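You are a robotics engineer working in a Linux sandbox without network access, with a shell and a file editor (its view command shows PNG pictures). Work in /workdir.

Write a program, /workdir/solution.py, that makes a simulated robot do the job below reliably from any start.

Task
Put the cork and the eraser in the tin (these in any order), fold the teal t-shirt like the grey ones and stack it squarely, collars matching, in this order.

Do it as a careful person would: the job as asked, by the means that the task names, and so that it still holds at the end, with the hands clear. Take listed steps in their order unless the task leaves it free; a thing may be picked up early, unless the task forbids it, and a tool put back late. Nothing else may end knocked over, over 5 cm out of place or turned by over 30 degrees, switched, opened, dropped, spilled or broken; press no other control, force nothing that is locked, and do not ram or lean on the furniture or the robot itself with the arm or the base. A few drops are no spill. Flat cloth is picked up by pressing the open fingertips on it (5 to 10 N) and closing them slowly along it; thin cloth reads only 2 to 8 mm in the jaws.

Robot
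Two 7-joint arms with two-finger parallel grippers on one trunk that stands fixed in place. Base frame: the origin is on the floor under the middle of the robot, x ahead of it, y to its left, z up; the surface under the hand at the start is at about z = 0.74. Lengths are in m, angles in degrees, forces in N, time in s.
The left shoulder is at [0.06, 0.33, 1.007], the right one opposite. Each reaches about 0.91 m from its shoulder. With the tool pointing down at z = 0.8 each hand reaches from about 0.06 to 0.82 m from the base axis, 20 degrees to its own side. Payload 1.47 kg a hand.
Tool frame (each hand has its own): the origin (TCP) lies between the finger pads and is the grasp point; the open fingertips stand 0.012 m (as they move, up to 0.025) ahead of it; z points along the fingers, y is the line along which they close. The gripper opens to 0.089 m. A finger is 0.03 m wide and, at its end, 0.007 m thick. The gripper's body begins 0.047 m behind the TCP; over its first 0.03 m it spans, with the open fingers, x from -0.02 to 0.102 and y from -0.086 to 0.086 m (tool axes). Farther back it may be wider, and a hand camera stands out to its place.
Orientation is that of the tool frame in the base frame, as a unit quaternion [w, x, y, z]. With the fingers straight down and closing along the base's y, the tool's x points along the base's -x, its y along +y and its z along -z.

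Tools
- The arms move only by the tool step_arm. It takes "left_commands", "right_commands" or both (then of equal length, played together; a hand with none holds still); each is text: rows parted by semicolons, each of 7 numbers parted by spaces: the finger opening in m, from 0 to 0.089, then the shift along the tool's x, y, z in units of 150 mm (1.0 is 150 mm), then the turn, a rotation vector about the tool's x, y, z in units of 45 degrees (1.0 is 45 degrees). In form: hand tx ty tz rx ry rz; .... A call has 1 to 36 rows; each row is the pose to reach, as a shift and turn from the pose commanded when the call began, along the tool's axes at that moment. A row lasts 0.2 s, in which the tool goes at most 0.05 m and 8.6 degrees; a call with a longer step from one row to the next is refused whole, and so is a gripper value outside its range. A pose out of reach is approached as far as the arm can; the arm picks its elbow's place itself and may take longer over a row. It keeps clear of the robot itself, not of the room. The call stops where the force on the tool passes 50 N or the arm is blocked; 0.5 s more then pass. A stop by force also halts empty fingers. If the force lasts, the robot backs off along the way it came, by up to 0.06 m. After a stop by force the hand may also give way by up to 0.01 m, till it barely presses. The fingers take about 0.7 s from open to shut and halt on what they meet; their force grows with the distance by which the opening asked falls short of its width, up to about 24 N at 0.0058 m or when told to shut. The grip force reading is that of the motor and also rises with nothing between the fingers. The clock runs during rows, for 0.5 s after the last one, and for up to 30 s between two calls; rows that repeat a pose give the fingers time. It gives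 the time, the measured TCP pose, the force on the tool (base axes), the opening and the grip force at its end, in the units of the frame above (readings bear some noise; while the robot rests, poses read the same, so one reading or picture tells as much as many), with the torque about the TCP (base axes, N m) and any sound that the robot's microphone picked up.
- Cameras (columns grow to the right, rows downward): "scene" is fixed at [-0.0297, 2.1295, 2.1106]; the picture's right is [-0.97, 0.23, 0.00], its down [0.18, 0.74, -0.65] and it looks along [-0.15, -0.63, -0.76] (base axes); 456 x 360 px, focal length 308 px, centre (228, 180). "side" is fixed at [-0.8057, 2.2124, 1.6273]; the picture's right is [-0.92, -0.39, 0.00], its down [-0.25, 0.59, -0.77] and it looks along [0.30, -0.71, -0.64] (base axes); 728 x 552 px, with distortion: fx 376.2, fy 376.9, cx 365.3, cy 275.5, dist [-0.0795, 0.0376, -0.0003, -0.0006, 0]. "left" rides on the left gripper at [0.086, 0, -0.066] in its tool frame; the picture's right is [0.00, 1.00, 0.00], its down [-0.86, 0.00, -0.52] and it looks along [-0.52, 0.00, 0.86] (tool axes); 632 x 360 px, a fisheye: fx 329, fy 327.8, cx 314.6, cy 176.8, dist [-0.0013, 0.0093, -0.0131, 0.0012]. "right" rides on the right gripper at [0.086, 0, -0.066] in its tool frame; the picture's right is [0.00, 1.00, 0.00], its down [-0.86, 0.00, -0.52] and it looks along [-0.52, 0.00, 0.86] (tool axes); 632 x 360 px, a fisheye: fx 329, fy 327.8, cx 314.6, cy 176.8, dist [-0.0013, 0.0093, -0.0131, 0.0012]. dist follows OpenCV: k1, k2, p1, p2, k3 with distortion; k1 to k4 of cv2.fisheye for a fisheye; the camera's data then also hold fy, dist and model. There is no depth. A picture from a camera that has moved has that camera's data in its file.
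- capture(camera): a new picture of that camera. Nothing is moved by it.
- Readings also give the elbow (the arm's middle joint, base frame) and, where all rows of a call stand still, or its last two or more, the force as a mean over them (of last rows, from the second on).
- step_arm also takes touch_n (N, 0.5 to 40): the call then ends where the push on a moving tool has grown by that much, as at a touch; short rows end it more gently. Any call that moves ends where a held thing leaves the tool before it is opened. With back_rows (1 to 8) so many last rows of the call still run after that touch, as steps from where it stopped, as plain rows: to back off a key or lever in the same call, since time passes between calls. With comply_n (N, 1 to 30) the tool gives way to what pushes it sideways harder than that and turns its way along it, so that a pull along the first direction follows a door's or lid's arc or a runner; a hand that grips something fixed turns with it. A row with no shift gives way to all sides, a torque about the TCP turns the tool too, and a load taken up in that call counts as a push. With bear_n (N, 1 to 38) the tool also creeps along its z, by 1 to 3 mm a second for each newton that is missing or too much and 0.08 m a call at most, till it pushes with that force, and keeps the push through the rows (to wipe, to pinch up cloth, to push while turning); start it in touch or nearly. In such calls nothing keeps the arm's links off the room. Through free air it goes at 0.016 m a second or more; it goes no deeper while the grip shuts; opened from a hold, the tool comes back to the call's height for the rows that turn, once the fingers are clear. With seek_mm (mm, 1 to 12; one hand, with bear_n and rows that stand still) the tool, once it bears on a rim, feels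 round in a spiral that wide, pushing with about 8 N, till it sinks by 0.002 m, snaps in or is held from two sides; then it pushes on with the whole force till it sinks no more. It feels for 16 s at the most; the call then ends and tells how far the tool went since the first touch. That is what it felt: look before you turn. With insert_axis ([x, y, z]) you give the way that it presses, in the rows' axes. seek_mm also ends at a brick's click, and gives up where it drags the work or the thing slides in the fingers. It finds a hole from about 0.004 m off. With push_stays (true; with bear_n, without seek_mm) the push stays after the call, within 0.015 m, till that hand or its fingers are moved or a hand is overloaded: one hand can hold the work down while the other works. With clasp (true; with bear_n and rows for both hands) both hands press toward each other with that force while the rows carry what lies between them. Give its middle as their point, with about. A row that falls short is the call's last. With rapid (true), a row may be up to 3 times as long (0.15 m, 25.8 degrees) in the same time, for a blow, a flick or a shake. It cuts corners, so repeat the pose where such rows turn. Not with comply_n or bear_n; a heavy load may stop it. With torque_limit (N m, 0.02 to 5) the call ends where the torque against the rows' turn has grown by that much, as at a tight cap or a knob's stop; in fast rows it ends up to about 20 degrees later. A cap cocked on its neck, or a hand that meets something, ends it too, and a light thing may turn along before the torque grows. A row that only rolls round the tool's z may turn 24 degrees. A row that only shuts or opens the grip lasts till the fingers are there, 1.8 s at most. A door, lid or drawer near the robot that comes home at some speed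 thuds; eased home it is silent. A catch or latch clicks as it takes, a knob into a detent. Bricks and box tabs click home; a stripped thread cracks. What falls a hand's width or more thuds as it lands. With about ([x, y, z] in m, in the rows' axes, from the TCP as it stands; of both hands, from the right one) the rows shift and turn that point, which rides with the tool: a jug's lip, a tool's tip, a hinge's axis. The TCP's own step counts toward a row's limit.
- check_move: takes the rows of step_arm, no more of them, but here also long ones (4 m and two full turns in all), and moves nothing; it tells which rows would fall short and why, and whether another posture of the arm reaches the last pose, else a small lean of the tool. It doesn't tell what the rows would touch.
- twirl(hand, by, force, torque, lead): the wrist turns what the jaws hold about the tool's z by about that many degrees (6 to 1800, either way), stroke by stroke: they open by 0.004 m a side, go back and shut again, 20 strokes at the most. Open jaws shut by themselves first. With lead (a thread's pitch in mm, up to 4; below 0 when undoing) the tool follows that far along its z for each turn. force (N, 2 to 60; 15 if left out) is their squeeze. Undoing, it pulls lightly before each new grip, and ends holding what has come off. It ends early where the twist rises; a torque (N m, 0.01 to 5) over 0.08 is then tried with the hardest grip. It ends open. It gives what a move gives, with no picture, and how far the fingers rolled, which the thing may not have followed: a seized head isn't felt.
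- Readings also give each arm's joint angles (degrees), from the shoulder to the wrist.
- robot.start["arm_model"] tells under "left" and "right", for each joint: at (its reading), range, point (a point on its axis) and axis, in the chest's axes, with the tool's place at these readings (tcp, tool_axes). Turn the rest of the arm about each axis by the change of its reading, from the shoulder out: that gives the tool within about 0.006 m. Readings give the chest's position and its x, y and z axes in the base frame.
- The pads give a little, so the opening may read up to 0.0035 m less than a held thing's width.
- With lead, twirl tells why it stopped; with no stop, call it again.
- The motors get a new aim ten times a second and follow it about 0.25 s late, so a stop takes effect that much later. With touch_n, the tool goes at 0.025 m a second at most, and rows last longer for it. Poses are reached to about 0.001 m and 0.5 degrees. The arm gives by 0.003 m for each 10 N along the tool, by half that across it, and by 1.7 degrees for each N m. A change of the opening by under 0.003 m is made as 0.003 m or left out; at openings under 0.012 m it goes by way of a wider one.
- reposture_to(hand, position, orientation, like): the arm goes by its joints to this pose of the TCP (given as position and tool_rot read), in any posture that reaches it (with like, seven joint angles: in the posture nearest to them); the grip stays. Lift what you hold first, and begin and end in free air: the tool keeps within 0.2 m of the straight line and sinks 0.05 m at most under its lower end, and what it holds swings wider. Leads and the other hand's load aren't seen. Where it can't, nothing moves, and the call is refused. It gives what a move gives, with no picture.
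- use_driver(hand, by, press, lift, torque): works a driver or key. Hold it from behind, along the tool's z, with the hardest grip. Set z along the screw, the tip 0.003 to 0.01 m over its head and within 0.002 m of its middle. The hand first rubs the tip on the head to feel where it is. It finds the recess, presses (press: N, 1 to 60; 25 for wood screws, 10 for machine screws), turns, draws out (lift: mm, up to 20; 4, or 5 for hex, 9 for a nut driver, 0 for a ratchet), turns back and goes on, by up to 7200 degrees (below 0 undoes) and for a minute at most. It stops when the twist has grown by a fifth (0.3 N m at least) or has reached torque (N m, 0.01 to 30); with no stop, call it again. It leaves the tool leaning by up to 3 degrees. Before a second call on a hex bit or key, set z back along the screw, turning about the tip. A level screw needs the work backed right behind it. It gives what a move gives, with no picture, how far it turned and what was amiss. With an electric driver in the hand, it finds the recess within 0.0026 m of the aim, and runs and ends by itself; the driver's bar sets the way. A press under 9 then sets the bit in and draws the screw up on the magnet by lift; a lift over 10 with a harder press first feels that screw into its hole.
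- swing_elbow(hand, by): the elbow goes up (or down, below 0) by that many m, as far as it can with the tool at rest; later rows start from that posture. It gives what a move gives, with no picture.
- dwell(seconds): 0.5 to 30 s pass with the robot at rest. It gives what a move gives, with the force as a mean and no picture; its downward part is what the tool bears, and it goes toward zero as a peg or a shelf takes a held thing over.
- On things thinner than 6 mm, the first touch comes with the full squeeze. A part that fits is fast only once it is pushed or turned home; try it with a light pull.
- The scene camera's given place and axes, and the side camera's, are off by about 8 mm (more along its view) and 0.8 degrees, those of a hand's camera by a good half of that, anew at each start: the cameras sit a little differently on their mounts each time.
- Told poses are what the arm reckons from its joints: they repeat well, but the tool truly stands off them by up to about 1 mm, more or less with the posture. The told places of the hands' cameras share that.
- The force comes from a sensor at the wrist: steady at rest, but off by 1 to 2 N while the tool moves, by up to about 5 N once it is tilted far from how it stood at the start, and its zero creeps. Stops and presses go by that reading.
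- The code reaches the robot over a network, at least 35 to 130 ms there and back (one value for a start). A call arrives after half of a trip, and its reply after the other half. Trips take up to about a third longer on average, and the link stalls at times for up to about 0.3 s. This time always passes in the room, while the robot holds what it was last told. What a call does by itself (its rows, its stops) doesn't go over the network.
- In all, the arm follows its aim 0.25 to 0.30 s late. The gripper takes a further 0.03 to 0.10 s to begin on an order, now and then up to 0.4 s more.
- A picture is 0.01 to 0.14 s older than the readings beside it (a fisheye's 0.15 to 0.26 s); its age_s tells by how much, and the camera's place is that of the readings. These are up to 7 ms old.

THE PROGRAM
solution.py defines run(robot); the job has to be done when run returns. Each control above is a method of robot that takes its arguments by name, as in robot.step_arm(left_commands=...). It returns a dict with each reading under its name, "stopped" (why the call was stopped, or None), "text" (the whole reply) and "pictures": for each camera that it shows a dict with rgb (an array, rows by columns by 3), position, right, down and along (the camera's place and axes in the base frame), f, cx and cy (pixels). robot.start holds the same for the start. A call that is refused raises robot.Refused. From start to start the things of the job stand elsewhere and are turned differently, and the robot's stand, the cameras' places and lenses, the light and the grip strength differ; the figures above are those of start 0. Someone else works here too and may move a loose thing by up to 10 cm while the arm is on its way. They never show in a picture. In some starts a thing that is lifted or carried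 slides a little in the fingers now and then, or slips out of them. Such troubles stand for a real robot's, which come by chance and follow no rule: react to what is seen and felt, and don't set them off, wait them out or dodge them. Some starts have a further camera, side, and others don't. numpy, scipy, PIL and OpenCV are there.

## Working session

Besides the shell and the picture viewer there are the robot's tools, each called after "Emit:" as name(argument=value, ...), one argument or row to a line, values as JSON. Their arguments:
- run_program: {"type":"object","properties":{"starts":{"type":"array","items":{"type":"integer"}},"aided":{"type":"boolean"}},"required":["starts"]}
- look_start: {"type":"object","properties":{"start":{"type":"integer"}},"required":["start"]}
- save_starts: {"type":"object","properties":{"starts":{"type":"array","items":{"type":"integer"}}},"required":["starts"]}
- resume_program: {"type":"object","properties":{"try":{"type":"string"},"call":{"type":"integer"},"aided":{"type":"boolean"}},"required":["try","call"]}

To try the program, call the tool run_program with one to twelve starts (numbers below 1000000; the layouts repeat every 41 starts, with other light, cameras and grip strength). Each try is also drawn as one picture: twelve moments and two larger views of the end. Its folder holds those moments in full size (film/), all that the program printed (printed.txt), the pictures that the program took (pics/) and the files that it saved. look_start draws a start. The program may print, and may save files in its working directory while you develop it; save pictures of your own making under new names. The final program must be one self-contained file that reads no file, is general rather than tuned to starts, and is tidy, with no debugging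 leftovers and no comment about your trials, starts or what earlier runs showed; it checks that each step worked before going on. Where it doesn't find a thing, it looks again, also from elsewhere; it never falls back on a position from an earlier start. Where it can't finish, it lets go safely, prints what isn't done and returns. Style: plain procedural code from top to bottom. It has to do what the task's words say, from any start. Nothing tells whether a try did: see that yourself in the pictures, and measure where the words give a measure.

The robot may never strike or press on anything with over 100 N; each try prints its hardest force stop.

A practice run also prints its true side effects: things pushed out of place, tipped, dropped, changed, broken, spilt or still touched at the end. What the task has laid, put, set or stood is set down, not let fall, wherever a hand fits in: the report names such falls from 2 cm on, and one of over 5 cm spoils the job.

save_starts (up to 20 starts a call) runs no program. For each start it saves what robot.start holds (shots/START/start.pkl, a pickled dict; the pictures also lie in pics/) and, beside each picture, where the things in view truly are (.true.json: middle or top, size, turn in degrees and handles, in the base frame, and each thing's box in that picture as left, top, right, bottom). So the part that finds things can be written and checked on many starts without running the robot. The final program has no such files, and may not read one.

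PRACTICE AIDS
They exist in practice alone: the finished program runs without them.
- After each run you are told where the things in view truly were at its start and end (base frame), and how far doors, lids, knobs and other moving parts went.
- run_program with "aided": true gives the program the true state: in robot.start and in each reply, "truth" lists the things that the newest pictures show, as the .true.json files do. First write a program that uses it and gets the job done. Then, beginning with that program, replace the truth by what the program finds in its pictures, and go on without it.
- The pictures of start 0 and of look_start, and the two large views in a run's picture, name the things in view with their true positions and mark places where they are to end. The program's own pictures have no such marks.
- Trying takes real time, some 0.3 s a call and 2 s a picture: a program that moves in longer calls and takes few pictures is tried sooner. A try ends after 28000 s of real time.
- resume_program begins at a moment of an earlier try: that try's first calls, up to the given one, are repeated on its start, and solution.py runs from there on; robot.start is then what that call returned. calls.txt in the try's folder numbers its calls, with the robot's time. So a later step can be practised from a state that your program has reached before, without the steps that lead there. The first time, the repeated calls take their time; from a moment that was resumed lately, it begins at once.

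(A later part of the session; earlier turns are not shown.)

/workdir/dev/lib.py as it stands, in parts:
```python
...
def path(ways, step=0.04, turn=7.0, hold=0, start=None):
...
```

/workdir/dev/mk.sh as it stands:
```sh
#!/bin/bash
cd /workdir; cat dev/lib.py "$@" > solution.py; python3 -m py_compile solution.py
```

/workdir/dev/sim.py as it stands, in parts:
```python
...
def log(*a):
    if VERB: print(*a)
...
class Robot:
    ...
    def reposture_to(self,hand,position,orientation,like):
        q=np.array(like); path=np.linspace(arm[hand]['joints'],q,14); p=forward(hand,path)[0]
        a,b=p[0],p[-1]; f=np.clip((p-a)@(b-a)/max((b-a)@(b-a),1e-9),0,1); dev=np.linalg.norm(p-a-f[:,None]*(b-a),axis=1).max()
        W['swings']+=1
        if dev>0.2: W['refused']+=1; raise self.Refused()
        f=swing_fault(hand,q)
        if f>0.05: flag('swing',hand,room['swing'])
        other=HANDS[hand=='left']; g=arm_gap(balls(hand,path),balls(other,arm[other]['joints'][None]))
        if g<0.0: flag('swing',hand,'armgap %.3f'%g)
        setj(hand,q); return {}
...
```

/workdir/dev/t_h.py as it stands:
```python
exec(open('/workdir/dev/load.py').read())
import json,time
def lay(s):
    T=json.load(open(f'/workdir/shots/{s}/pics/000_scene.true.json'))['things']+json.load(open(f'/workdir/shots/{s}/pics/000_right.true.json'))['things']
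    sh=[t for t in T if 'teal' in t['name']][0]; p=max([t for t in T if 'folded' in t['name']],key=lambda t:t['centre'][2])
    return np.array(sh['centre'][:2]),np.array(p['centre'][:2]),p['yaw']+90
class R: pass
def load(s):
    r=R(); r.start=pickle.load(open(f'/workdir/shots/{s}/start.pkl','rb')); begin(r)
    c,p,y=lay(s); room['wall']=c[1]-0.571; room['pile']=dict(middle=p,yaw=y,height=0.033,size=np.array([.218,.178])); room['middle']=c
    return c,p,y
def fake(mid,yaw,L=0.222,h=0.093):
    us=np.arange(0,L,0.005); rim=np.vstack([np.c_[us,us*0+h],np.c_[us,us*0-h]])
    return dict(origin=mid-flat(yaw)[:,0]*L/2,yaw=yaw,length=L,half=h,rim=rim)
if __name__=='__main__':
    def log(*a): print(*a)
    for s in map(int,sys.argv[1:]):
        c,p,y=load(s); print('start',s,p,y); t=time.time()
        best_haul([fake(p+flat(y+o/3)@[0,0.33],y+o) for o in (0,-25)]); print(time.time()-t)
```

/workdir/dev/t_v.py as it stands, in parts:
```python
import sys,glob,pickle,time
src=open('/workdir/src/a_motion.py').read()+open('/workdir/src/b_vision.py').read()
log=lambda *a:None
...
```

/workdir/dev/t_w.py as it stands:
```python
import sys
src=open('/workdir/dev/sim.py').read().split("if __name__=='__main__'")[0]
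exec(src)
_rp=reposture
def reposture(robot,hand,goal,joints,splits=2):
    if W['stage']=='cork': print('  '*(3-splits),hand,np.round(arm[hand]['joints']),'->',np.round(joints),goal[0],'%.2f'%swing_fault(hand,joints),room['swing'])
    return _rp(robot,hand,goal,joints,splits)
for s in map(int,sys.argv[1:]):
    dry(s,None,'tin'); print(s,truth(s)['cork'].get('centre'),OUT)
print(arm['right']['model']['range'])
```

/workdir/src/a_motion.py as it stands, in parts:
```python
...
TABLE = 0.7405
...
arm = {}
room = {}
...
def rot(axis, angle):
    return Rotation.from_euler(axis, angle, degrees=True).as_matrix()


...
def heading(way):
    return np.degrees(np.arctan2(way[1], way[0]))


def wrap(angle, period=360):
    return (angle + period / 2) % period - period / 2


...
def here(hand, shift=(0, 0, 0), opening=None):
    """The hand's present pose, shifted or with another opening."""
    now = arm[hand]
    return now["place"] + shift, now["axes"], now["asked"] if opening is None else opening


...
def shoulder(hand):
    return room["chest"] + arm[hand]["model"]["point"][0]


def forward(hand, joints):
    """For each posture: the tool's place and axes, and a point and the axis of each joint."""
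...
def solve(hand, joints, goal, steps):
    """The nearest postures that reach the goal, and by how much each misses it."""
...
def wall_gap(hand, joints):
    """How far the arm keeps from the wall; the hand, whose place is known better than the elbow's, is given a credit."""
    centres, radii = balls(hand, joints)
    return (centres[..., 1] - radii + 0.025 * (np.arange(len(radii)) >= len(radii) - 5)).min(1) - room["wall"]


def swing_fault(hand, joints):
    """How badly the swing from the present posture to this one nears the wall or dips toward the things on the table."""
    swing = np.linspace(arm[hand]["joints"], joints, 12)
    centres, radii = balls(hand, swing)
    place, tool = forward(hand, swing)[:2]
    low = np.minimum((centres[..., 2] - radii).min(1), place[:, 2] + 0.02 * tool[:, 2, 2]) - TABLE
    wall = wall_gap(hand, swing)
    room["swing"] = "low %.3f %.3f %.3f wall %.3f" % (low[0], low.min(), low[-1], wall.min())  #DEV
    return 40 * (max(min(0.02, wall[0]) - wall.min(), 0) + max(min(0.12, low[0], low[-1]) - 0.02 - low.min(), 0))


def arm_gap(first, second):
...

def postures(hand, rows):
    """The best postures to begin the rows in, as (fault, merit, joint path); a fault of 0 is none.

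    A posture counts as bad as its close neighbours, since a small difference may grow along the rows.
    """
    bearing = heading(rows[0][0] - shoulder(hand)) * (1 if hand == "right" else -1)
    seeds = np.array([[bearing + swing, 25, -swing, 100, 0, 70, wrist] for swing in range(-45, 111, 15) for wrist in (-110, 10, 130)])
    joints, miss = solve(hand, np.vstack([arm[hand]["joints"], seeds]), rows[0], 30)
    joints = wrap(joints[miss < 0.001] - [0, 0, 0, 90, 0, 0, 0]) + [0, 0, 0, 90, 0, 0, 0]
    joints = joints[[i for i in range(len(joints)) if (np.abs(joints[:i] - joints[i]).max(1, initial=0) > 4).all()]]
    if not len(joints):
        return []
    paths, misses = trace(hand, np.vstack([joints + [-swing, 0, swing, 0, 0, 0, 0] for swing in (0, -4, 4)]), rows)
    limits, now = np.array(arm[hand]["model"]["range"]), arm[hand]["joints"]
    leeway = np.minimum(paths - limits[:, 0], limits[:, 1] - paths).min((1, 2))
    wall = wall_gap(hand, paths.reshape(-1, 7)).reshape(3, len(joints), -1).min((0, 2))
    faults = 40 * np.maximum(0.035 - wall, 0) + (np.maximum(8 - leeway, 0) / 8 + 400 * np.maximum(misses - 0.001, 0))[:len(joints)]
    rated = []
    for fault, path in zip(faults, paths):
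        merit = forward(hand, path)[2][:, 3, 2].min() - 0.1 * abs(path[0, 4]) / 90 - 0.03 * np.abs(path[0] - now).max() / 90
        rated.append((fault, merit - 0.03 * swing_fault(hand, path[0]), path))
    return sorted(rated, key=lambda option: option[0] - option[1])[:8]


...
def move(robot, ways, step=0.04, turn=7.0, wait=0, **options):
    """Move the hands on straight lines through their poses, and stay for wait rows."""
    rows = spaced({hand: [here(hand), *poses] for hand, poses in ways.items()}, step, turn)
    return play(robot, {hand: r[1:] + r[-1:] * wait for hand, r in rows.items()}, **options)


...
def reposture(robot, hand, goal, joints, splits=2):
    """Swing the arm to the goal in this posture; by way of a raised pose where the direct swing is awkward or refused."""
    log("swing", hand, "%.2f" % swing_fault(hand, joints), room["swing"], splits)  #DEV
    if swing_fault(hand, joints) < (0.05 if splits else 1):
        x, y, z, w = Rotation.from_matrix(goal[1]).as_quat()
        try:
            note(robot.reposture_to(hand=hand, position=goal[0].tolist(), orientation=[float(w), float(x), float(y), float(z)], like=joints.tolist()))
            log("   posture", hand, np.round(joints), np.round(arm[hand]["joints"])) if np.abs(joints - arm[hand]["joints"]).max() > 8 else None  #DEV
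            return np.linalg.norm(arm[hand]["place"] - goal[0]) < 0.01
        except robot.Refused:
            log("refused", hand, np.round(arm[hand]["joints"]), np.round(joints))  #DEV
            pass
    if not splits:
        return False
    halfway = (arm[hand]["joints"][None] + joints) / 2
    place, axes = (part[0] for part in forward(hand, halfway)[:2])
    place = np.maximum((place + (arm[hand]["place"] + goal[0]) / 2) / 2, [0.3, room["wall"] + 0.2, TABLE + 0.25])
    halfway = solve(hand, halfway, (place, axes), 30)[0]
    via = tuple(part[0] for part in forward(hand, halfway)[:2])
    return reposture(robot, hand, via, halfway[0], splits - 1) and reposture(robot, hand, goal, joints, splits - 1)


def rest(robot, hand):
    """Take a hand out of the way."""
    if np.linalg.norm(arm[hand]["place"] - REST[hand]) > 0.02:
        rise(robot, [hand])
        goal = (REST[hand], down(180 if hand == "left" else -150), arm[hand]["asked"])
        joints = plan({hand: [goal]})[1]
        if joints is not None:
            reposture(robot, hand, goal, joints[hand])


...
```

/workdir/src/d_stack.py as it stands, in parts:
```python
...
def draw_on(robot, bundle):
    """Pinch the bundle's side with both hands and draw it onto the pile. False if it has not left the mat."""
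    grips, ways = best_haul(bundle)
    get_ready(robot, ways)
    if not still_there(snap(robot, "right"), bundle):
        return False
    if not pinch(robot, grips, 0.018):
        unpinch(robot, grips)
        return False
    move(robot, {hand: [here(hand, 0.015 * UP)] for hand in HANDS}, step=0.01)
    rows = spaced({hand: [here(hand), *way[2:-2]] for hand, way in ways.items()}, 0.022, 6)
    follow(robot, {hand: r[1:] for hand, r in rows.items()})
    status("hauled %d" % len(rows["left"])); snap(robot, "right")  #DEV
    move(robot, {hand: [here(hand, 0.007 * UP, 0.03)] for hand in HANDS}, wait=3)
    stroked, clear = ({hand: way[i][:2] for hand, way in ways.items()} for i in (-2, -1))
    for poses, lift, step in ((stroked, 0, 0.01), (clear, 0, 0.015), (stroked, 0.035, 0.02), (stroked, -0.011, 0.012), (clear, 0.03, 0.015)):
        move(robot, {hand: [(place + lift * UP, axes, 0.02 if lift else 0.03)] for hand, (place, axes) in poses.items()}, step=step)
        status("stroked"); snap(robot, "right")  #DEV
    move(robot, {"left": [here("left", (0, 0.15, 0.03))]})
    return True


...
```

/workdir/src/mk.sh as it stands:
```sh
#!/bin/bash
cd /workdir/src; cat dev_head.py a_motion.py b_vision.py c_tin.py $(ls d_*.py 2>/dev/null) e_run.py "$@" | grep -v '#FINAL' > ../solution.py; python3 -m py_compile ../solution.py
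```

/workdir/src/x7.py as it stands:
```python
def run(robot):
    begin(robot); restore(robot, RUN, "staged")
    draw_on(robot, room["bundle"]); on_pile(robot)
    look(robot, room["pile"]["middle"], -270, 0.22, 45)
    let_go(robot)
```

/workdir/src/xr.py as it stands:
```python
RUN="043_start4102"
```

```bash
cd /workdir; cp -r src src_bak1; python3 - <<'EOF'
import re
p='/workdir/src/a_motion.py'; s=open(p).read()
s=s.replace('''def swing_fault(hand, joints):
    """How badly the swing from the present posture to this one nears the wall or dips toward the things on the table."""
    swing = np.linspace(arm[hand]["joints"], joints, 12)
''','''def swing_fault(hand, start, end):
    """How badly the swing from one posture to another nears the wall or dips toward the things on the table."""
    swing = np.linspace(start, end, 12)
''')
s=s.replace('''def postures(hand, rows):
    """The best postures to begin the rows in, as (fault, merit, joint path); a fault of 0 is none.

    A posture counts as bad as its close neighbours, since a small difference may grow along the rows.
    """
    bearing = heading(rows[0][0] - shoulder(hand)) * (1 if hand == "right" else -1)
    seeds = np.array([[bearing + swing, 25, -swing, 100, 0, 70, wrist] for swing in range(-45, 111, 15) for wrist in (-110, 10, 130)])
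    joints, miss = solve(hand, np.vstack([arm[hand]["joints"], seeds]), rows[0], 30)
    joints = wrap(joints[miss < 0.001] - [0, 0, 0, 90, 0, 0, 0]) + [0, 0, 0, 90, 0, 0, 0]
    joints = joints[[i for i in range(len(joints)) if (np.abs(joints[:i] - joints[i]).max(1, initial=0) > 4).all()]]
    if not len(joints):
''','''def reaching(hand, goal):
    """Postures that reach the goal; the shoulder takes each of them in two ways."""
    bearing = heading(goal[0] - shoulder(hand)) * (1 if hand == "right" else -1)
    seeds = np.array([[bearing + swing, 25, -swing, 100, 0, 70, wrist] for swing in range(-45, 111, 15) for wrist in (-110, 10, 130)])
    joints, miss = solve(hand, np.vstack([arm[hand]["joints"], seeds]), goal, 30)
    joints = np.vstack([joints, joints * [1, -1, 1, 1, 1, 1, 1] + [180, 0, 180, 0, 0, 0, 0]])
    joints, miss = solve(hand, wrap(joints - [0, 0, 0, 90, 0, 0, 0]) + [0, 0, 0, 90, 0, 0, 0], goal, 2)
    limits = np.array(arm[hand]["model"]["range"])
    joints = joints[(miss < 0.001) & (joints > limits[:, 0]).all(1) & (joints < limits[:, 1]).all(1)]
    return joints[[i for i in range(len(joints)) if (np.abs(joints[:i] - joints[i]).max(1, initial=0) > 4).all()]]


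def postures(hand, rows):
    """The best postures to begin the rows in, as (fault, merit, joint path); a fault of 0 is none.

    A posture counts as bad as its close neighbours, since a small difference may grow along the rows.
    """
    joints = reaching(hand, rows[0])
    if not len(joints):
''')
s=s.replace('''merit - 0.03 * swing_fault(hand, path[0]), path))
    return sorted(rated, key=lambda option: option[0] - option[1])[:8]''','''merit - 0.08 * swing_fault(hand, now, path[0]), path))
    return sorted(rated, key=lambda option: option[0] - option[1])[:12]''')
s=s.replace('''    log("swing", hand, "%.2f" % swing_fault(hand, joints), room["swing"], splits)  #DEV
    if swing_fault(hand, joints) < (0.05 if splits else 1):''','''    now = arm[hand]["joints"]
    log("swing", hand, "%.2f" % swing_fault(hand, now, joints), room["swing"], splits)  #DEV
    if swing_fault(hand, now, joints) < (0.05 if splits else 1):''')
s=s.replace('''    halfway = (arm[hand]["joints"][None] + joints) / 2
    place, axes = (part[0] for part in forward(hand, halfway)[:2])
    place = np.maximum((place + (arm[hand]["place"] + goal[0]) / 2) / 2, [0.3, room["wall"] + 0.2, TABLE + 0.25])
    halfway = solve(hand, halfway, (place, axes), 30)[0]
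    via = tuple(part[0] for part in forward(hand, halfway)[:2])
    return reposture(robot, hand, via, halfway[0], splits - 1) and reposture(robot, hand, goal, joints, splits - 1)
''','''    halfway = (now[None] + joints) / 2
    place, axes = (part[0] for part in forward(hand, halfway)[:2])
    place = np.maximum((place + (arm[hand]["place"] + goal[0]) / 2) / 2, [0.3, room["wall"] + 0.2, TABLE + 0.25])
    halfway = min([*solve(hand, halfway, (place, axes), 30)[0], *reaching(hand, (place, axes))],
                  key=lambda via: sum(swing_fault(hand, end, via) + (np.abs(via - end).max() / 300) ** 2 for end in (now, joints)))
    via = tuple(part[0] for part in forward(hand, halfway[None])[:2])
    return reposture(robot, hand, via, halfway, splits - 1) and reposture(robot, hand, goal, joints, splits - 1)
''')
open(p,'w').write(s)
p='/workdir/dev/sim.py'; s=open(p).read()
s=s.replace("f=swing_fault(hand,q)","f=swing_fault(hand,arm[hand]['joints'],q)")
open(p,'w').write(s)
p='/workdir/dev/t_w.py'; s=open(p).read()
s=s.replace("swing_fault(hand,joints)","swing_fault(hand,arm[hand]['joints'],joints)")
open(p,'w').write(s)
EOF
src/mk.sh; cd dev; python3 t_w.py 11 23 33 34 37; python3 - <<'EOF'
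import pickle
r=pickle.load(open('/workdir/shots/0/start.pkl','rb'))
for h in ('left','right'):
    m=r['arm_model'][h]
    print(h); [print(k,m[k]) for k in m]
EOF
```

```text
   right [-21.  -6.  50. 124. -29.  81. 128.] -> [-69.  -8.  79. 143.  -0.   0.  13.] [ 0.5845 -0.248   0.9351] 0.00 low 0.122 0.122 0.122 wall 0.068
   right [-69.  -8.  79. 143.  -0.   0.  13.] -> [-23. -40.  56. 155.  39.  58. -31.] [ 0.32   -0.166   0.8715] 0.00 low 0.122 0.109 0.111 wall 0.069
   right [-134.  -42.  123.   91.   37.   68.  -22.] -> [-69.  -8.  79. 143.  -0.   0.  13.] [ 0.5845 -0.248   0.9351] 0.00 low 0.122 0.122 0.122 wall 0.069
11 [0.32, -0.166, 0.757] []
   right [  2.   0.  22. 120. -36.  80. 127.] -> [ 28.  10. -25. 129.  26.   3. -21.] [ 0.6535 -0.328   0.9351] 0.00 low 0.121 0.121 0.121 wall 0.041
   right [ 28.  10. -25. 129.  26.   3. -21.] -> [ 45.   3. -20. 130.   2.  47.  -1.] [ 0.464  -0.141   0.8715] 0.00 low 0.121 0.111 0.111 wall 0.047
   right [  9.  51. -23.  58.  19.  74.  -8.] -> [ 26.  10. -23. 129.  24.   3. -19.] [ 0.6535 -0.328   0.9351] 0.00 low 0.121 0.121 0.121 wall 0.044
23 [0.464, -0.141, 0.757] []
   right [ -5.   3.  33. 117. -36.  83. 130.] -> [-126.   -5.  130.  138.    3.    0.    3.] [ 0.6165 -0.295   0.9351] 0.00 low 0.121 0.121 0.121 wall 0.041
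   right [-126.   -5.  130.  138.    3.    0.    3.] -> [ -9. -52.  57. 158.  46.  66. -37.] [ 0.25   -0.122   0.8715] 1.87 low 0.121 0.044 0.111 wall 0.043
     right [-126.   -5.  130.  138.    3.    0.    3.] -> [-49. -43.  60. 132.  24.  69. -26.] [ 0.4292 -0.2209  0.9905] 0.00 low 0.121 0.105 0.121 wall 0.043
     right [-49. -43.  60. 132.  24.  69. -26.] -> [ -9. -52.  57. 158.  46.  66. -37.] [ 0.25   -0.122   0.8715] 0.00 low 0.121 0.111 0.111 wall 0.111
   right [-142.  -54.  118.   77.   47.   76.  -24.] -> [-126.   -5.  130.  138.    3.    0.    3.] [ 0.6165 -0.295   0.9351] 0.00 low 0.121 0.121 0.121 wall 0.043
33 [0.25, -0.122, 0.757] []
   right [-26.  -2.  49. 121. -35.  79. 126.] -> [-37.  -5.  41. 145.  32.  -0. -27.] [ 0.5745 -0.337   0.9351] 0.00 low 0.122 0.122 0.122 wall 0.039
   right [-37.  -5.  41. 145.  32.  -0. -27.] -> [-21. -50.  48. 162.  40.  63. -32.] [ 0.297  -0.217   0.8715] 0.00 low 0.122 0.111 0.111 wall 0.039
   right [-138.  -39.  121.   98.   36.   65.  -23.] -> [-37.  -5.  41. 145.  32.  -0. -27.] [ 0.5745 -0.337   0.9351] 0.00 low 0.122 0.122 0.122 wall 0.039
34 [0.297, -0.217, 0.757] []
   right [-25.  -0.  49. 120. -35.  80. 127.] -> [ 32.   6. -28. 135.  13.   1.  -9.] [ 0.6305 -0.318   0.9351] 0.00 low 0.121 0.121 0.121 wall 0.034
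   right [ 32.   6. -28. 135.  13.   1.  -9.] -> [-12. -61.  46. 167.  42.  70. -34.] [ 0.255  -0.208   0.8715] 0.41 low 0.121 0.111 0.111 wall 0.010
     right [ 32.   6. -28. 135.  13.   1.  -9.] -> [-33. -38.  37. 146.  50.  56. -45.] [ 0.4387 -0.219   0.9905] 0.22 low 0.121 0.121 0.121 wall 0.015
       right [ 32.   6. -28. 135.  13.   1.  -9.] -> [-24. -18.  27. 140.  43.  32. -34.] [ 0.5359 -0.2723  0.9905] 0.03 low 0.121 0.121 0.121 wall 0.019
       right [-24. -18.  27. 140.  43.  32. -34.] -> [-33. -38.  37. 146.  50.  56. -45.] [ 0.4387 -0.219   0.9905] 0.00 low 0.121 0.121 0.121 wall 0.061
     right [-33. -38.  37. 146.  50.  56. -45.] -> [-12. -61.  46. 167.  42.  70. -34.] [ 0.255  -0.208   0.8715] 0.00 low 0.121 0.111 0.111 wall 0.111
   right [-152.  -54.  126.   68.   42.   77.  -20.] -> [-148.   -6.  152.  135.   13.    1.   -9.] [ 0.6305 -0.318   0.9351] 0.00 low 0.121 0.121 0.121 wall 0.038
37 [0.255, -0.208, 0.757] ['cork: rows right J4 171', 'cork: rows right J4 172', 'cork: rows right J4 172', 'cork: rows right J4 172']
[[-175.0, 175.0], [-116.0, 118.0], [-175.0, 175.0], [-3.0, 181.0], [-175.0, 175.0], [-95.0, 178.0], [-175.0, 175.0]]
left
at [39.0, -14.44, -14.28, 125.71, -3.79, 68.32, -153.43]
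range [[-175.0, 175.0], [-116.0, 118.0], [-175.0, 175.0], [-3.0, 181.0], [-175.0, 175.0], [-95.0, 178.0], [-175.0, 175.0]]
point [[0.06, 0.33, 0.0], [0.06, 0.33, 0.0], [0.0032, 0.376, 0.2837], [0.0496, 0.355, 0.2964], [0.3622, 0.2045, 0.2419], [0.3622, 0.2045, 0.2419], [0.4302, 0.1705, 0.145]]
axis [[0.0, 0.0, -1.0], [0.6293, 0.7771, 0.0], [0.1938, -0.157, -0.9684], [0.4243, 0.9034, -0.0615], [-0.8313, 0.4156, 0.369], [0.4471, 0.8945, 0.0], [-0.0004, 0.0002, 1.0]]
slides [False, False, False, False, False, False, False]
tcp [0.4303, 0.1705, -0.0048]
tool_axes [[-1.0, -0.0002, -0.0004], [-0.0002, 1.0, -0.0002], [0.0004, -0.0002, -1.0]]
right
at [58.85, -22.05, -31.62, 120.69, -11.6, 78.52, -148.58]
range [[-175.0, 175.0], [-116.0, 118.0], [-175.0, 175.0], [-3.0, 181.0], [-175.0, 175.0], [-95.0, 178.0], [-175.0, 175.0]]
point [[0.06, -0.33, 0.0], [0.06, -0.33, 0.0], [0.0031, -0.4242, 0.2716], [0.0481, -0.4029, 0.2883], [0.3554, -0.2331, 0.2949], [0.3554, -0.2331, 0.2949], [0.4203, -0.1934, 0.198]]
axis [[0.0, 0.0, 1.0], [-0.8559, 0.5172, 0.0], [-0.1942, -0.3214, 0.9268], [-0.4775, 0.8563, 0.1968], [0.836, 0.5117, -0.1981], [-0.5221, 0.8529, -0.0003], [0.001, 0.0003, -1.0]]
slides [False, False, False, False, False, False, False]
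tcp [0.4204, -0.1933, 0.0482]
tool_axes [[-1.0, -0.0009, -0.001], [-0.0009, 1.0, 0.0003], [0.001, 0.0003, -1.0]]
```

```bash
cd /workdir/dev; (python3 sim.py all 0 $(seq 0 20) > s0.txt 2>&1 &) ; time python3 sim.py all 0 $(seq 21 40) > s1.txt 2>&1; sleep 20; cat s0.txt s1.txt
```

```text
0 refused 8 of 39 | collar: STUCK the arms do not reach the place
1 refused 7 of 38 | collar: STUCK the arms do not reach the place
2 refused 8 of 39 | collar: STUCK the arms do not reach the place
3 refused 8 of 39 | collar: STUCK the arms do not reach the place
4 refused 7 of 37 | collar: STUCK the arms do not reach the place
5 refused 8 of 39 | collar: STUCK the arms do not reach the place
6 refused 8 of 37 | collar: STUCK the arms do not reach the place
7 refused 8 of 39 | collar: STUCK the arms do not reach the place
8 refused 9 of 41 | collar: STUCK the arms do not reach the place
9 refused 7 of 37 | collar: STUCK the arms do not reach the place
10 refused 7 of 37 | collar: STUCK the arms do not reach the place
11 refused 7 of 35 | collar: STUCK the arms do not reach the place
12 refused 7 of 36 | collar: STUCK the arms do not reach the place
13 refused 7 of 36 | collar: STUCK the arms do not reach the place
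14 refused 7 of 36 | collar: STUCK the arms do not reach the place
15 refused 7 of 38 | collar: STUCK the arms do not reach the place
16 refused 8 of 37 | collar: STUCK the arms do not reach the place
17 refused 7 of 38 | collar: STUCK the arms do not reach the place
18 refused 7 of 37 | collar: STUCK the arms do not reach the place
19 refused 6 of 48 | 
20 refused 7 of 35 | collar: STUCK the arms do not reach the place
21 refused 8 of 39 | collar: STUCK the arms do not reach the place
22 refused 8 of 39 | collar: STUCK the arms do not reach the place
23 refused 7 of 38 | collar: STUCK the arms do not reach the place
24 refused 7 of 35 | collar: STUCK the arms do not reach the place
25 refused 8 of 39 | collar: STUCK the arms do not reach the place
26 refused 7 of 35 | collar: STUCK the arms do not reach the place
27 refused 8 of 39 | collar: STUCK the arms do not reach the place
28 refused 8 of 39 | collar: STUCK the arms do not reach the place
29 refused 8 of 41 | collar: STUCK the arms do not reach the place
30 refused 7 of 36 | collar: STUCK the arms do not reach the place
31 refused 7 of 35 | collar: STUCK the arms do not reach the place
32 refused 7 of 38 | collar: STUCK the arms do not reach the place
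33 refused 7 of 36 | collar: STUCK the arms do not reach the place
34 refused 7 of 35 | collar: STUCK the arms do not reach the place
35 refused 5 of 46 | 
36 refused 7 of 36 | collar: STUCK the arms do not reach the place
37 refused 7 of 37 | cork: rows right J4 172; collar: STUCK the arms do not reach the place
38 refused 7 of 38 | collar: STUCK the arms do not reach the place
39 refused 8 of 38 | collar: STUCK the arms do not reach the place
40 refused 8 of 39 | collar: STUCK the arms do not reach the place
real	2m25.011s
user	2m22.797s
sys	0m0.157s
```

```bash
cd /workdir/dev; sed -i "s/if W\['stage'\]=='cork': print/if W['stage'] in STG: print/; s/^for s in map(int,sys.argv\[1:\]):/STG=sys.argv[1].split(',')\nfor s in map(int,sys.argv[2:]):/; s/dry(s,None,'tin')/dry(s,None,'all')/" t_w.py; sed -i 's/^def reposture(robot,hand,goal,joints,splits=2):/def reposture(robot,hand,goal,joints,splits=2):\n    global r0_\n    r0_=W["refused"]/' t_w.py; python3 t_w.py survey,cork,eraser,side1,sleeve,side2,collar,stack,end 0
```

```text
   left [  39.  -14.  -14.  126.   -4.   68. -153.] -> [-56. -26.  -0. 123.  -0.  83. -57.] [0.25 0.62 1.08] 0.00 low 0.121 0.121 0.121 wall 0.672
   right [  59.  -22.  -32.  121.  -12.   78. -149.] -> [ -8.  15.  55. 104.  24.  42. -62.] [0.47   0.1357 1.0551] 0.00 low 0.121 0.121 0.121 wall 0.010
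   right [ -8.  15.  55. 104.  24.  42. -62.] -> [-35. -19.  75. 110.  -3.  51.  44.] [0.4703 0.03   1.0896] 0.00 low 0.121 0.121 0.121 wall 0.126
   right [-35. -19.  75. 110.  -3.  51.  44.] -> [-99. -22. 112.  96. -18.  85. 106.] [ 0.541  -0.2657  1.0551] 0.00 low 0.121 0.121 0.121 wall 0.161
   right [-99. -22. 112.  96. -18.  85. 106.] -> [-22. -24.  37. 141. -25.  70. 113.] [ 0.396  -0.3549  0.9751] 0.00 low 0.121 0.121 0.121 wall 0.134
   right [-22. -24.  37. 141. -25.  70. 113.] -> [-46.  -1.  61. 121. -38.  75. 120.] [ 0.496  -0.3549  0.9751] 0.00 low 0.121 0.121 0.121 wall 0.090
   right [-46.  -1.  61. 121. -38.  75. 120.] -> [ 10.  14.  -8. 123.  -0.   4.   3.] [ 0.6865 -0.306   0.9351] 0.00 low 0.121 0.121 0.121 wall 0.067
   right [ 10.  14.  -8. 123.  -0.   4.   3.] -> [ 22. -14.  -2. 149.  -1.  43.   0.] [ 0.4003 -0.2053  0.8715] 0.00 low 0.121 0.111 0.111 wall 0.067
   right [ 2. 55. -7. 48.  6. 75. -2.] -> [ 12.  14. -10. 123.   2.   4.   1.] [ 0.6865 -0.306   0.9351] 0.00 low 0.121 0.121 0.121 wall 0.071
   right [ 12.  14. -10. 123.   2.   4.   1.] -> [ 12.  14. -10. 123.   2.   4.   1.] [ 0.6865 -0.306   0.9351] 0.00 low 0.121 0.121 0.121 wall 0.086
   right [ 12.  14. -10. 123.   2.   4.   1.] -> [ 63.  40.   0.  75.  -0.  65. -86.] [0.349  0.251  0.8722] 0.00 low 0.121 0.112 0.112 wall 0.086
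   right [ 20.  53. -32.  57.  26.  76. -11.] -> [ 10.  14.  -8. 123.  -0.   4.   3.] [ 0.6865 -0.306   0.9351] 0.00 low 0.121 0.121 0.121 wall 0.083
   right [ 10.  14.  -8. 123.  -0.   4.   3.] -> [-11. -12.  56. 115. -15.  51.  54.] [0.4573 0.0195 1.0796] 0.00 low 0.121 0.121 0.121 wall 0.083
   right [-11. -12.  56. 115. -15.  51.  54.] -> [  57.   26.    9.   99.   -7.   59. -111.] [0.3074 0.1741 0.8646] 0.00 low 0.121 0.104 0.104 wall 0.142
   left [-56. -26.  -0. 123.  -0.  83. -57.] -> [ -20.   26.   29.  103.  -11.   53. -167.] [0.6188 0.2603 0.8646] 0.00 low 0.121 0.104 0.104 wall 0.726
   left [  19.   49.   26.   62.  -21.   73. -137.] -> [-56. -26.  -0. 123.  -0.  83. -57.] [0.25 0.62 1.08] 0.00 low 0.121 0.121 0.121 wall 0.455
     left [  19.   49.   26.   62.  -21.   73. -137.] -> [-32.  -4.  31. 114.  -6.  72. -92.] [0.5088 0.3566 1.0054] 0.00 low 0.121 0.121 0.121 wall 0.455
     left [-32.  -4.  31. 114.  -6.  72. -92.] -> [-56. -26.  -0. 123.  -0.  83. -57.] [0.25 0.62 1.08] 0.00 low 0.121 0.121 0.121 wall 0.726
   right [  20.  -10.   31.  146.   35.   31. -157.] -> [ 155.   19. -114.  115.   -5.   50.   46.] [0.4573 0.0195 1.0796] 0.00 low 0.121 0.117 0.121 wall 0.125
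   right [ 155.   19. -114.  115.   -5.   50.   46.] -> [  2.  24.   9. 103.   0.  52.  10.] [ 0.6161 -0.2205  0.8646] 0.00 low 0.121 0.099 0.104 wall 0.085
   right [ 31.  42.   1.  70. -18.  79.  37.] -> [ -7. -19.  47. 121.  -8.  48.  46.] [ 0.4535 -0.0171  1.0796] 0.00 low 0.121 0.121 0.121 wall 0.122
   right [ -7. -19.  47. 121.  -8.  48.  46.] -> [   9.   28.    9.   97.   -1.   54. -162.] [ 0.6202 -0.1445  0.8646] 0.00 low 0.121 0.104 0.104 wall 0.106
   left [-56. -26.  -0. 123.  -0.  83. -57.] -> [  32.   23.   34.  108.  -17.   57. -105.] [ 0.3054 -0.1351  0.8646] 0.00 low 0.121 0.104 0.104 wall 0.360
     left [-56. -26.  -0. 123.  -0.  83. -57.] -> [-24. -27.  32. 135.   6.  73. -87.] [0.3939 0.2828 0.9905] 0.00 low 0.121 0.121 0.121 wall 0.724
     left [-24. -27.  32. 135.   6.  73. -87.] -> [  32.   23.   34.  108.  -17.   57. -105.] [ 0.3054 -0.1351  0.8646] 0.00 low 0.121 0.104 0.104 wall 0.360
   left [ -91.   20.  137.  153.    0.   27. -134.] -> [142.  27. 165. 123.  -7.  83. -50.] [0.25 0.62 1.08] 0.00 low 0.121 0.121 0.121 wall 0.457
     left [ -91.   20.  137.  153.    0.   27. -134.] -> [ -1. 125. 171. 124.   1. 172. -87.] [0.3    0.3184 0.9905] 0.00 low 0.121 0.049 0.049 wall 0.516
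       left [ -91.   20.  137.  153.    0.   27. -134.] -> [ -44.   84.  124.  116.  -36.  123. -138.] [0.3    0.1713 1.0274] 0.00 low 0.121 0.121 0.121 wall 0.533
       left [ -44.   84.  124.  116.  -36.  123. -138.] -> [ -1. 125. 171. 124.   1. 172. -87.] [0.3    0.3184 0.9905] 0.00 low 0.121 0.049 0.049 wall 0.676
     left [ -1. 125. 171. 124.   1. 172. -87.] -> [142.  27. 165. 123.  -7.  83. -50.] [0.25 0.62 1.08] 0.00 low 0.049 0.049 0.121 wall 0.527
       left [ -1. 125. 171. 124.   1. 172. -87.] -> [ 53.  93. 204. 129.  48. 131. -46.] [0.3    0.4035 1.1033] 0.00 low 0.049 0.049 0.121 wall 0.550
       left [ 53.  93. 204. 129.  48. 131. -46.] -> [142.  27. 165. 123.  -7.  83. -50.] [0.25 0.62 1.08] 0.00 low 0.121 0.121 0.121 wall 0.541
   right [  27.   43.    8.   69.   -6.   68. -145.] -> [-16. -24.  54. 122.  -0.  48.  40.] [ 0.4538 -0.0187  1.0796] 0.00 low 0.121 0.121 0.121 wall 0.121
   right [-16. -24.  54. 122.  -0.  48.  40.] -> [  42.   10.    3.  125.   -1.   45. -134.] [0.3938 0.0101 0.8533] 0.00 low 0.121 0.093 0.093 wall 0.121
   right [  43.    6.    4.  125.   -1.   48. -133.] -> [ 160.   23. -119.  118.   -1.   50.   44.] [0.441  0.0121 1.0796] 0.00 low 0.115 0.103 0.121 wall 0.161
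   right [ 160.   23. -119.  118.   -1.   50.   44.] -> [ 15. -25.  -0. 127.  -0.  78. -15.] [ 0.4  -0.24  1.05] 0.00 low 0.121 0.121 0.121 wall 0.038
   left [142.  27. 165. 123.  -7.  83. -50.] -> [ 14.  51.   8.  59.   2.  71. 109.] [0.7017 0.0888 0.864 ] 0.00 low 0.121 0.104 0.104 wall 0.215
     left [142.  27. 165. 123.  -7.  83. -50.] -> [   3.  -16.   29.  122.  -10.  106. -101.] [0.3    0.2293 1.0327] 0.00 low 0.121 0.121 0.121 wall 0.429
       left [142.  27. 165. 123.  -7.  83. -50.] -> [  1. 119. 173. 153.  20. 181. -43.] [0.3    0.3373 0.9988] 0.00 low 0.121 0.076 0.076 wall 0.532
0 [0.401, -0.205, 0.757] ['collar: STUCK the arms do not reach the place']
[[-175.0, 175.0], [-116.0, 118.0], [-175.0, 175.0], [-3.0, 181.0], [-175.0, 175.0], [-95.0, 178.0], [-175.0, 175.0]]
```

```bash
cd /workdir; python3 - <<'EOF'
p='/workdir/src/a_motion.py'; s=open(p).read()
s=s.replace('''    """How badly the swing from one posture to another nears the wall or dips toward the things on the table."""''','''    """How badly the swing from one posture to another nears the wall, dips toward the things on the table or strays from its line."""''')
s=s.replace('''    wall = wall_gap(hand, swing)
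    room["swing"] = "low %.3f %.3f %.3f wall %.3f" % (low[0], low.min(), low[-1], wall.min())  #DEV
    return 40 * (max(min(0.02, wall[0]) - wall.min(), 0) + max(min(0.12, low[0], low[-1]) - 0.02 - low.min(), 0))
''','''    wall = wall_gap(hand, swing)
    stray = np.linalg.norm(place[:, None] - np.linspace(place[0], place[-1], 20), axis=2).min(1).max()
    room["swing"] = "low %.3f %.3f %.3f wall %.3f stray %.3f" % (low[0], low.min(), low[-1], wall.min(), stray)  #DEV
    return 40 * (max(min(0.02, wall[0]) - wall.min(), 0) + max(min(0.12, low[0], low[-1]) - 0.02 - low.min(), 0)) + 5 * max(stray - 0.19, 0)
''')
s=s.replace('''        merit = forward(hand, path)[2][:, 3, 2].min() - 0.1 * abs(path[0, 4]) / 90 - 0.03 * np.abs(path[0] - now).max() / 90
''','''        twist = np.abs(path[[0, -1]]).mean(0) @ [0.02, 0, 0.03, 0, 0, 0, 0] + 0.1 * abs(path[0, 4]) + 0.03 * np.abs(path[0] - now).max()
        merit = forward(hand, path)[2][:, 3, 2].min() - twist / 90
''')
s=s.replace('''    halfway = min([*solve(hand, halfway, (place, axes), 30)[0], *reaching(hand, (place, axes))],
''','''    halfway = min([*halfway, *reaching(hand, (place, axes))],
''')
open(p,'w').write(s)
EOF
src/mk.sh; cd dev;  python3 t_w.py survey,cork,eraser,side1,sleeve,side2,collar,stack,end 0 | cut -c1-200
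```

```text
   left [  39.  -14.  -14.  126.   -4.   68. -153.] -> [-56. -26.  -0. 123.  -0.  83. -57.] [0.25 0.62 1.08] 0.00 low 0.121 0.121 0.121 wall 0.672 stray 0.091
   right [  59.  -22.  -32.  121.  -12.   78. -149.] -> [  0.  12.  44. 104.  29.  44. -65.] [0.47   0.1357 1.0551] 0.00 low 0.121 0.121 0.121 wall 0.010 stray 0.018
   right [  0.  12.  44. 104.  29.  44. -65.] -> [ 12.  -4.  36. 109. -25.  55.  60.] [0.4703 0.03   1.0896] 0.00 low 0.121 0.121 0.121 wall 0.136 stray 0.023
   right [ 12.  -4.  36. 109. -25.  55.  60.] -> [ 23.  11.   2.  95. -35.  93. 119.] [ 0.541  -0.2657  1.0551] 0.00 low 0.121 0.121 0.121 wall 0.121 stray 0.028
   right [ 23.  11.   2.  95. -35.  93. 119.] -> [  0. -20.  17. 140. -33.  74. 120.] [ 0.396  -0.3549  0.9751] 0.00 low 0.121 0.121 0.121 wall 0.086 stray 0.007
   right [  0. -20.  17. 140. -33.  74. 120.] -> [ 13.  -0.   2. 121. -39.  75. 121.] [ 0.496  -0.3549  0.9751] 0.00 low 0.121 0.121 0.121 wall 0.082 stray 0.005
   right [ 13.  -0.   2. 121. -39.  75. 121.] -> [ 10.  14.  -8. 123.  -0.   4.   3.] [ 0.6865 -0.306   0.9351] 0.00 low 0.121 0.121 0.121 wall 0.083 stray 0.060
   right [ 10.  14.  -8. 123.  -0.   4.   3.] -> [ 22. -14.  -2. 149.  -1.  43.   0.] [ 0.4003 -0.2053  0.8715] 0.00 low 0.121 0.111 0.111 wall 0.067 stray 0.026
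   right [ 2. 55. -7. 48.  6. 75. -2.] -> [ 12.  14. -10. 123.   2.   4.   1.] [ 0.6865 -0.306   0.9351] 0.00 low 0.121 0.121 0.121 wall 0.071 stray 0.021
   right [ 12.  14. -10. 123.   2.   4.   1.] -> [ 12.  14. -10. 123.   2.   4.   1.] [ 0.6865 -0.306   0.9351] 0.00 low 0.121 0.121 0.121 wall 0.086 stray 0.000
   right [ 12.  14. -10. 123.   2.   4.   1.] -> [ 57.  41.  10.  75.  -7.  65. -83.] [0.349  0.251  0.8722] 0.00 low 0.121 0.112 0.112 wall 0.086 stray 0.108
   right [ 16.  51. -23.  57.  19.  74.  -8.] -> [ 10.  14.  -8. 123.  -0.   4.   3.] [ 0.6865 -0.306   0.9351] 0.00 low 0.121 0.121 0.121 wall 0.083 stray 0.044
   right [ 10.  14.  -8. 123.  -0.   4.   3.] -> [ 11.  -8.  37. 114. -22.  53.  59.] [0.4573 0.0195 1.0796] 0.00 low 0.121 0.121 0.121 wall 0.083 stray 0.054
   right [ 11.  -8.  37. 114. -22.  53.  59.] -> [  57.   26.    9.   99.   -7.   59. -111.] [0.3074 0.1741 0.8646] 0.00 low 0.121 0.104 0.104 wall 0.132 stray 0.024
   left [-56. -26.  -0. 123.  -0.  83. -57.] -> [ -20.   26.   29.  103.  -11.   53. -167.] [0.6188 0.2603 0.8646] 0.00 low 0.121 0.104 0.104 wall 0.726 stray 0.103
   left [  19.   49.   26.   62.  -21.   73. -137.] -> [-56. -26.  -0. 123.  -0.  83. -57.] [0.25 0.62 1.08] 0.05 low 0.121 0.121 0.121 wall 0.455 stray 0.200
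     left [  19.   49.   26.   62.  -21.   73. -137.] -> [-19.  12.  13.  93. -10.  78. -97.] [0.583  0.426  1.0283] 0.00 low 0.121 0.121 0.121 wall 0.455 stray 0.057
     left [-19.  12.  13.  93. -10.  78. -97.] -> [-56. -26.  -0. 123.  -0.  83. -57.] [0.25 0.62 1.08] 0.00 low 0.121 0.121 0.121 wall 0.726 stray 0.052
   right [  20.  -10.   31.  146.   35.   31. -157.] -> [ 11.  -8.  37. 114. -22.  53.  59.] [0.4573 0.0195 1.0796] 0.00 low 0.121 0.121 0.121 wall 0.129 stray 0.021
   right [ 11.  -8.  37. 114. -22.  53.  59.] -> [  1.  24.  10. 103.  -0.  52.  11.] [ 0.6161 -0.2205  0.8646] 0.00 low 0.121 0.104 0.104 wall 0.084 stray 0.030
   right [ 30.  42.   2.  70. -18.  79.  37.] -> [  5. -16.  38. 121. -15.  49.  50.] [ 0.4535 -0.0171  1.0796] 0.00 low 0.121 0.121 0.121 wall 0.122 stray 0.039
   right [  5. -16.  38. 121. -15.  49.  50.] -> [   9.   28.    9.   97.   -1.   54. -162.] [ 0.6202 -0.1445  0.8646] 0.00 low 0.121 0.104 0.104 wall 0.112 stray 0.030
   left [-56. -26.  -0. 123.  -0.  83. -57.] -> [  32.   23.   34.  108.  -17.   57. -105.] [ 0.3054 -0.1351  0.8646] 0.25 low 0.121 0.104 0.104 wall 0.360 stray 0.240
     left [-56. -26.  -0. 123.  -0.  83. -57.] -> [-12.  -1.  17. 115.  -9.  70. -81.] [0.51   0.3232 0.9811] 0.00 low 0.121 0.121 0.121 wall 0.726 stray 0.058
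     left [-12.  -1.  17. 115.  -9.  70. -81.] -> [  32.   23.   34.  108.  -17.   57. -105.] [ 0.3054 -0.1351  0.8646] 0.00 low 0.121 0.104 0.104 wall 0.360 stray 0.074
   left [ -91.   20.  137.  153.    0.   27. -134.] -> [-56. -26.  -0. 123.  -0.  83. -57.] [0.25 0.62 1.08] 1.70 low 0.121 0.059 0.121 wall 0.547 stray 0.201
     left [ -91.   20.  137.  153.    0.   27. -134.] -> [-112.   50.  128.  134.  -32.   95.  -56.] [0.3481 0.3447 0.9905] 0.00 low 0.121 0.121 0.121 wall 0.547 stray 0.033
     left [-112.   50.  128.  134.  -32.   95.  -56.] -> [-56. -26.  -0. 123.  -0.  83. -57.] [0.25 0.62 1.08] 0.00 low 0.121 0.116 0.121 wall 0.726 stray 0.147
   right [  27.   43.    8.   69.   -6.   68. -145.] -> [ -7. -19.  47. 121.  -8.  48.  45.] [ 0.4538 -0.0187  1.0796] 0.00 low 0.121 0.121 0.121 wall 0.123 stray 0.057
   right [ -7. -19.  47. 121.  -8.  48.  45.] -> [  42.   10.    3.  125.   -1.   45. -134.] [0.3938 0.0101 0.8533] 0.00 low 0.121 0.093 0.093 wall 0.122 stray 0.014
   right [  43.    6.    4.  125.   -1.   48. -133.] -> [ -6. -16.  51. 118. -12.  51.  52.] [0.441  0.0121 1.0796] 0.00 low 0.115 0.115 0.121 wall 0.128 stray 0.009
   right [ -6. -16.  51. 118. -12.  51.  52.] -> [ 17.  54.   7.  55.   2.  71. 110.] [ 0.6994 -0.0539  0.8641] 0.00 low 0.121 0.104 0.104 wall 0.123 stray 0.081
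   left [-56. -26.  -0. 123.  -0.  83. -57.] -> [ 14.  51.   8.  59.   2.  71. 109.] [0.7017 0.0888 0.864 ] 0.00 low 0.121 0.104 0.104 wall 0.624 stray 0.173
   left [ 25. -22.  19. 154.  17.  41. 121.] -> [-56. -26.  -0. 123.  -0.  83. -57.] [0.25 0.62 1.08] 0.00 low 0.121 0.121 0.121 wall 0.631 stray 0.145
   right [ 28. -17.  17. 151.  15.  40. 122.] -> [ 12. -18.  41. 134. -19.  42.  66.] [0.3777 0.0109 0.9996] 0.00 low 0.121 0.121 0.121 wall 0.092 stray 0.007
   right [ 12. -18.  41. 134. -19.  42.  66.] -> [  0. -20.  17. 140. -33.  74. 120.] [ 0.396  -0.3549  0.9751] 0.00 low 0.121 0.121 0.121 wall 0.089 stray 0.042
   right [  0. -20.  17. 140. -33.  74. 120.] -> [ 13.  -0.   2. 121. -39.  75. 121.] [ 0.496  -0.3549  0.9751] 0.00 low 0.121 0.121 0.121 wall 0.082 stray 0.005
   right [ 13.  -0.   2. 121. -39.  75. 121.] -> [ 48.  12.  -4. 119.   1.  48.  43.] [0.4177 0.0157 0.8653] 0.00 low 0.121 0.105 0.105 wall 0.086 stray 0.030
   right [   4.   10.   26.  121.   -6.   49. -125.] -> [ -3. -28.  41. 147.  -1.  30.  39.] [ 0.4286 -0.0929  0.9796] 0.00 low 0.115 0.115 0.121 wall 0.112 stray 0.013
   right [ -3. -28.  41. 147.  -1.  30.  39.] -> [  1.  14.  11. 118.  13.  55.  25.] [ 0.5188 -0.1894  0.8617] 0.00 low 0.121 0.102 0.102 wall 0.084 stray 0.018
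   left [-56. -26.  -0. 123.  -0.  83. -57.] -> [  63.   21.   -3.  110.  -20.   45. -128.] [ 0.3739 -0.1368  0.8615] 0.23 low 0.121 0.102 0.102 wall 0.365 stray 0.237
     left [-56. -26.  -0. 123.  -0.  83. -57.] -> [  3.  -2.  -2. 117. -10.  64. -92.] [0.5316 0.3479 0.9907] 0.00 low 0.121 0.121 0.121 wall 0.726 stray 0.057
     left [  3.  -2.  -2. 117. -10.  64. -92.] -> [  63.   21.   -3.  110.  -20.   45. -128.] [ 0.3739 -0.1368  0.8615] 0.00 low 0.121 0.102 0.102 wall 0.365 stray 0.074
   left [  68.   23.   -0.  112.    3.   -1. -107.] -> [-56. -26.  -0. 123.  -0.  83. -57.] [0.25 0.62 1.08] 0.72 low 0.121 0.121 0.121 wall 0.260 stray 0.333
     left [  68.   23.   -0.  112.    3.   -1. -107.] -> [  6.  -1.  -0. 117.   1.  41. -82.] [0.612  0.2772 1.0214] 0.00 low 0.121 0.121 0.121 wall 0.260 stray 0.102
     left [  6.  -1.  -0. 117.   1.  41. -82.] -> [-56. -26.  -0. 123.  -0.  83. -57.] [0.25 0.62 1.08] 0.00 low 0.121 0.121 0.121 wall 0.726 stray 0.087
   right [ -1.   8.  -1. 117. -35.  69.  15.] -> [  4. -19.  10. 129. -32.  80. 111.] [ 0.426  -0.3674  1.0371] 0.00 low 0.121 0.121 0.121 wall 0.066 stray 0.011
   right [  4. -19.  10. 129. -32.  80. 111.] -> [ 15. -25.  -0. 127.  -0.  78. -15.] [ 0.4  -0.24  1.05] 0.00 low 0.121 0.121 0.121 wall 0.053 stray 0.009
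0 [0.401, -0.205, 0.757] []
[[-175.0, 175.0], [-116.0, 118.0], [-175.0, 175.0], [-3.0, 181.0], [-175.0, 175.0], [-95.0, 178.0], [-175.0, 175.0]]
```

```bash
cd /workdir; python3 - <<'EOF'
p='/workdir/src/a_motion.py'; s=open(p).read()
s=s.replace('''def reaching(hand, goal):
    """Postures that reach the goal; the shoulder takes each of them in two ways."""''','''def reaching(hand, goal, near):
    """Postures that reach the goal, one of them close to near; the shoulder takes each in two ways."""''')
s=s.replace('''np.vstack([arm[hand]["joints"], seeds]), goal, 30)''','''np.vstack([near, seeds]), goal, 30)''')
s=s.replace('''    joints = reaching(hand, rows[0])
''','''    limits, now = np.array(arm[hand]["model"]["range"]), arm[hand]["joints"]
    joints = reaching(hand, rows[0], now)
''')
s=s.replace('''    limits, now = np.array(arm[hand]["model"]["range"]), arm[hand]["joints"]
    leeway''','''    leeway''')
old=s[s.index('    if not splits:\n        return False\n'):s.index('def rest(robot, hand):')]
new='''    halfway = (now + joints) / 2
    place, axes = (part[0] for part in forward(hand, halfway[None])[:2])
    via = (np.maximum((2 * place + arm[hand]["place"] + goal[0]) / 4, [0.3, room["wall"] + 0.2, TABLE + 0.25]), axes)
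    choices = reaching(hand, via, halfway) if splits else []
    if not len(choices):
        return False
    halfway = min(choices, key=lambda choice: sum(swing_fault(hand, end, choice) + (np.abs(choice - end).max() / 300) ** 2 for end in (now, joints)))
    return reposture(robot, hand, via, halfway, splits - 1) and reposture(robot, hand, goal, joints, splits - 1)


'''
s=s.replace(old,new)
open(p,'w').write(s)
EOF
src/mk.sh; cd dev; (python3 sim.py all 0 $(seq 0 20) > s0.txt 2>&1 &) ; time python3 sim.py all 0 $(seq 21 40) > s1.txt 2>&1; sleep 20; cat s0.txt s1.txt
```

```text
11 refused 0 of 38 | stack: rows left limit J7 2
12 refused 0 of 38 | stack: rows left limit J7 -1
13 refused 0 of 43 | cork: swing right low 0.122 0.122 0.122 wall 0.009 stray 0.014
14 refused 0 of 41 | cork: swing right low 0.121 0.121 0.121 wall 0.018 stray 0.012
18 refused 0 of 42 | cork: swing right low 0.121 0.121 0.121 wall 0.015 stray 0.016
20 refused 0 of 40 | stack: rows right wall 0.026
26 refused 0 of 40 | stack: rows right wall 0.018
30 refused 0 of 39 | stack: rows left limit J7 -8
33 refused 0 of 41 | cork: swing right low 0.121 0.121 0.121 wall 0.015 stray 0.016
37 refused 0 of 41 | cork: rows right J4 172
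39 refused 0 of 43 | stack: rows right wall 0.025
real	3m0.569s
user	2m58.650s
sys	0m0.151s
```

```bash
cd /workdir; python3 - <<'EOF'
p='/workdir/src/d_stack.py'; s=open(p).read()
s=s.replace('''    move(robot, {"left": [here("left", (0, 0.15, 0.03))]})
''','''    move(robot, {"left": [(arm["left"]["place"] + [0, 0.15, 0.03], rot("z", 15) @ arm["left"]["axes"], 0.02)]})
''')
open(p,'w').write(s)
EOF
src/mk.sh; cd dev; python3 sim.py all 0 11 12 30 5; cd ..; src/mk.sh xr.py x7.py
```

```text
(no output)
```

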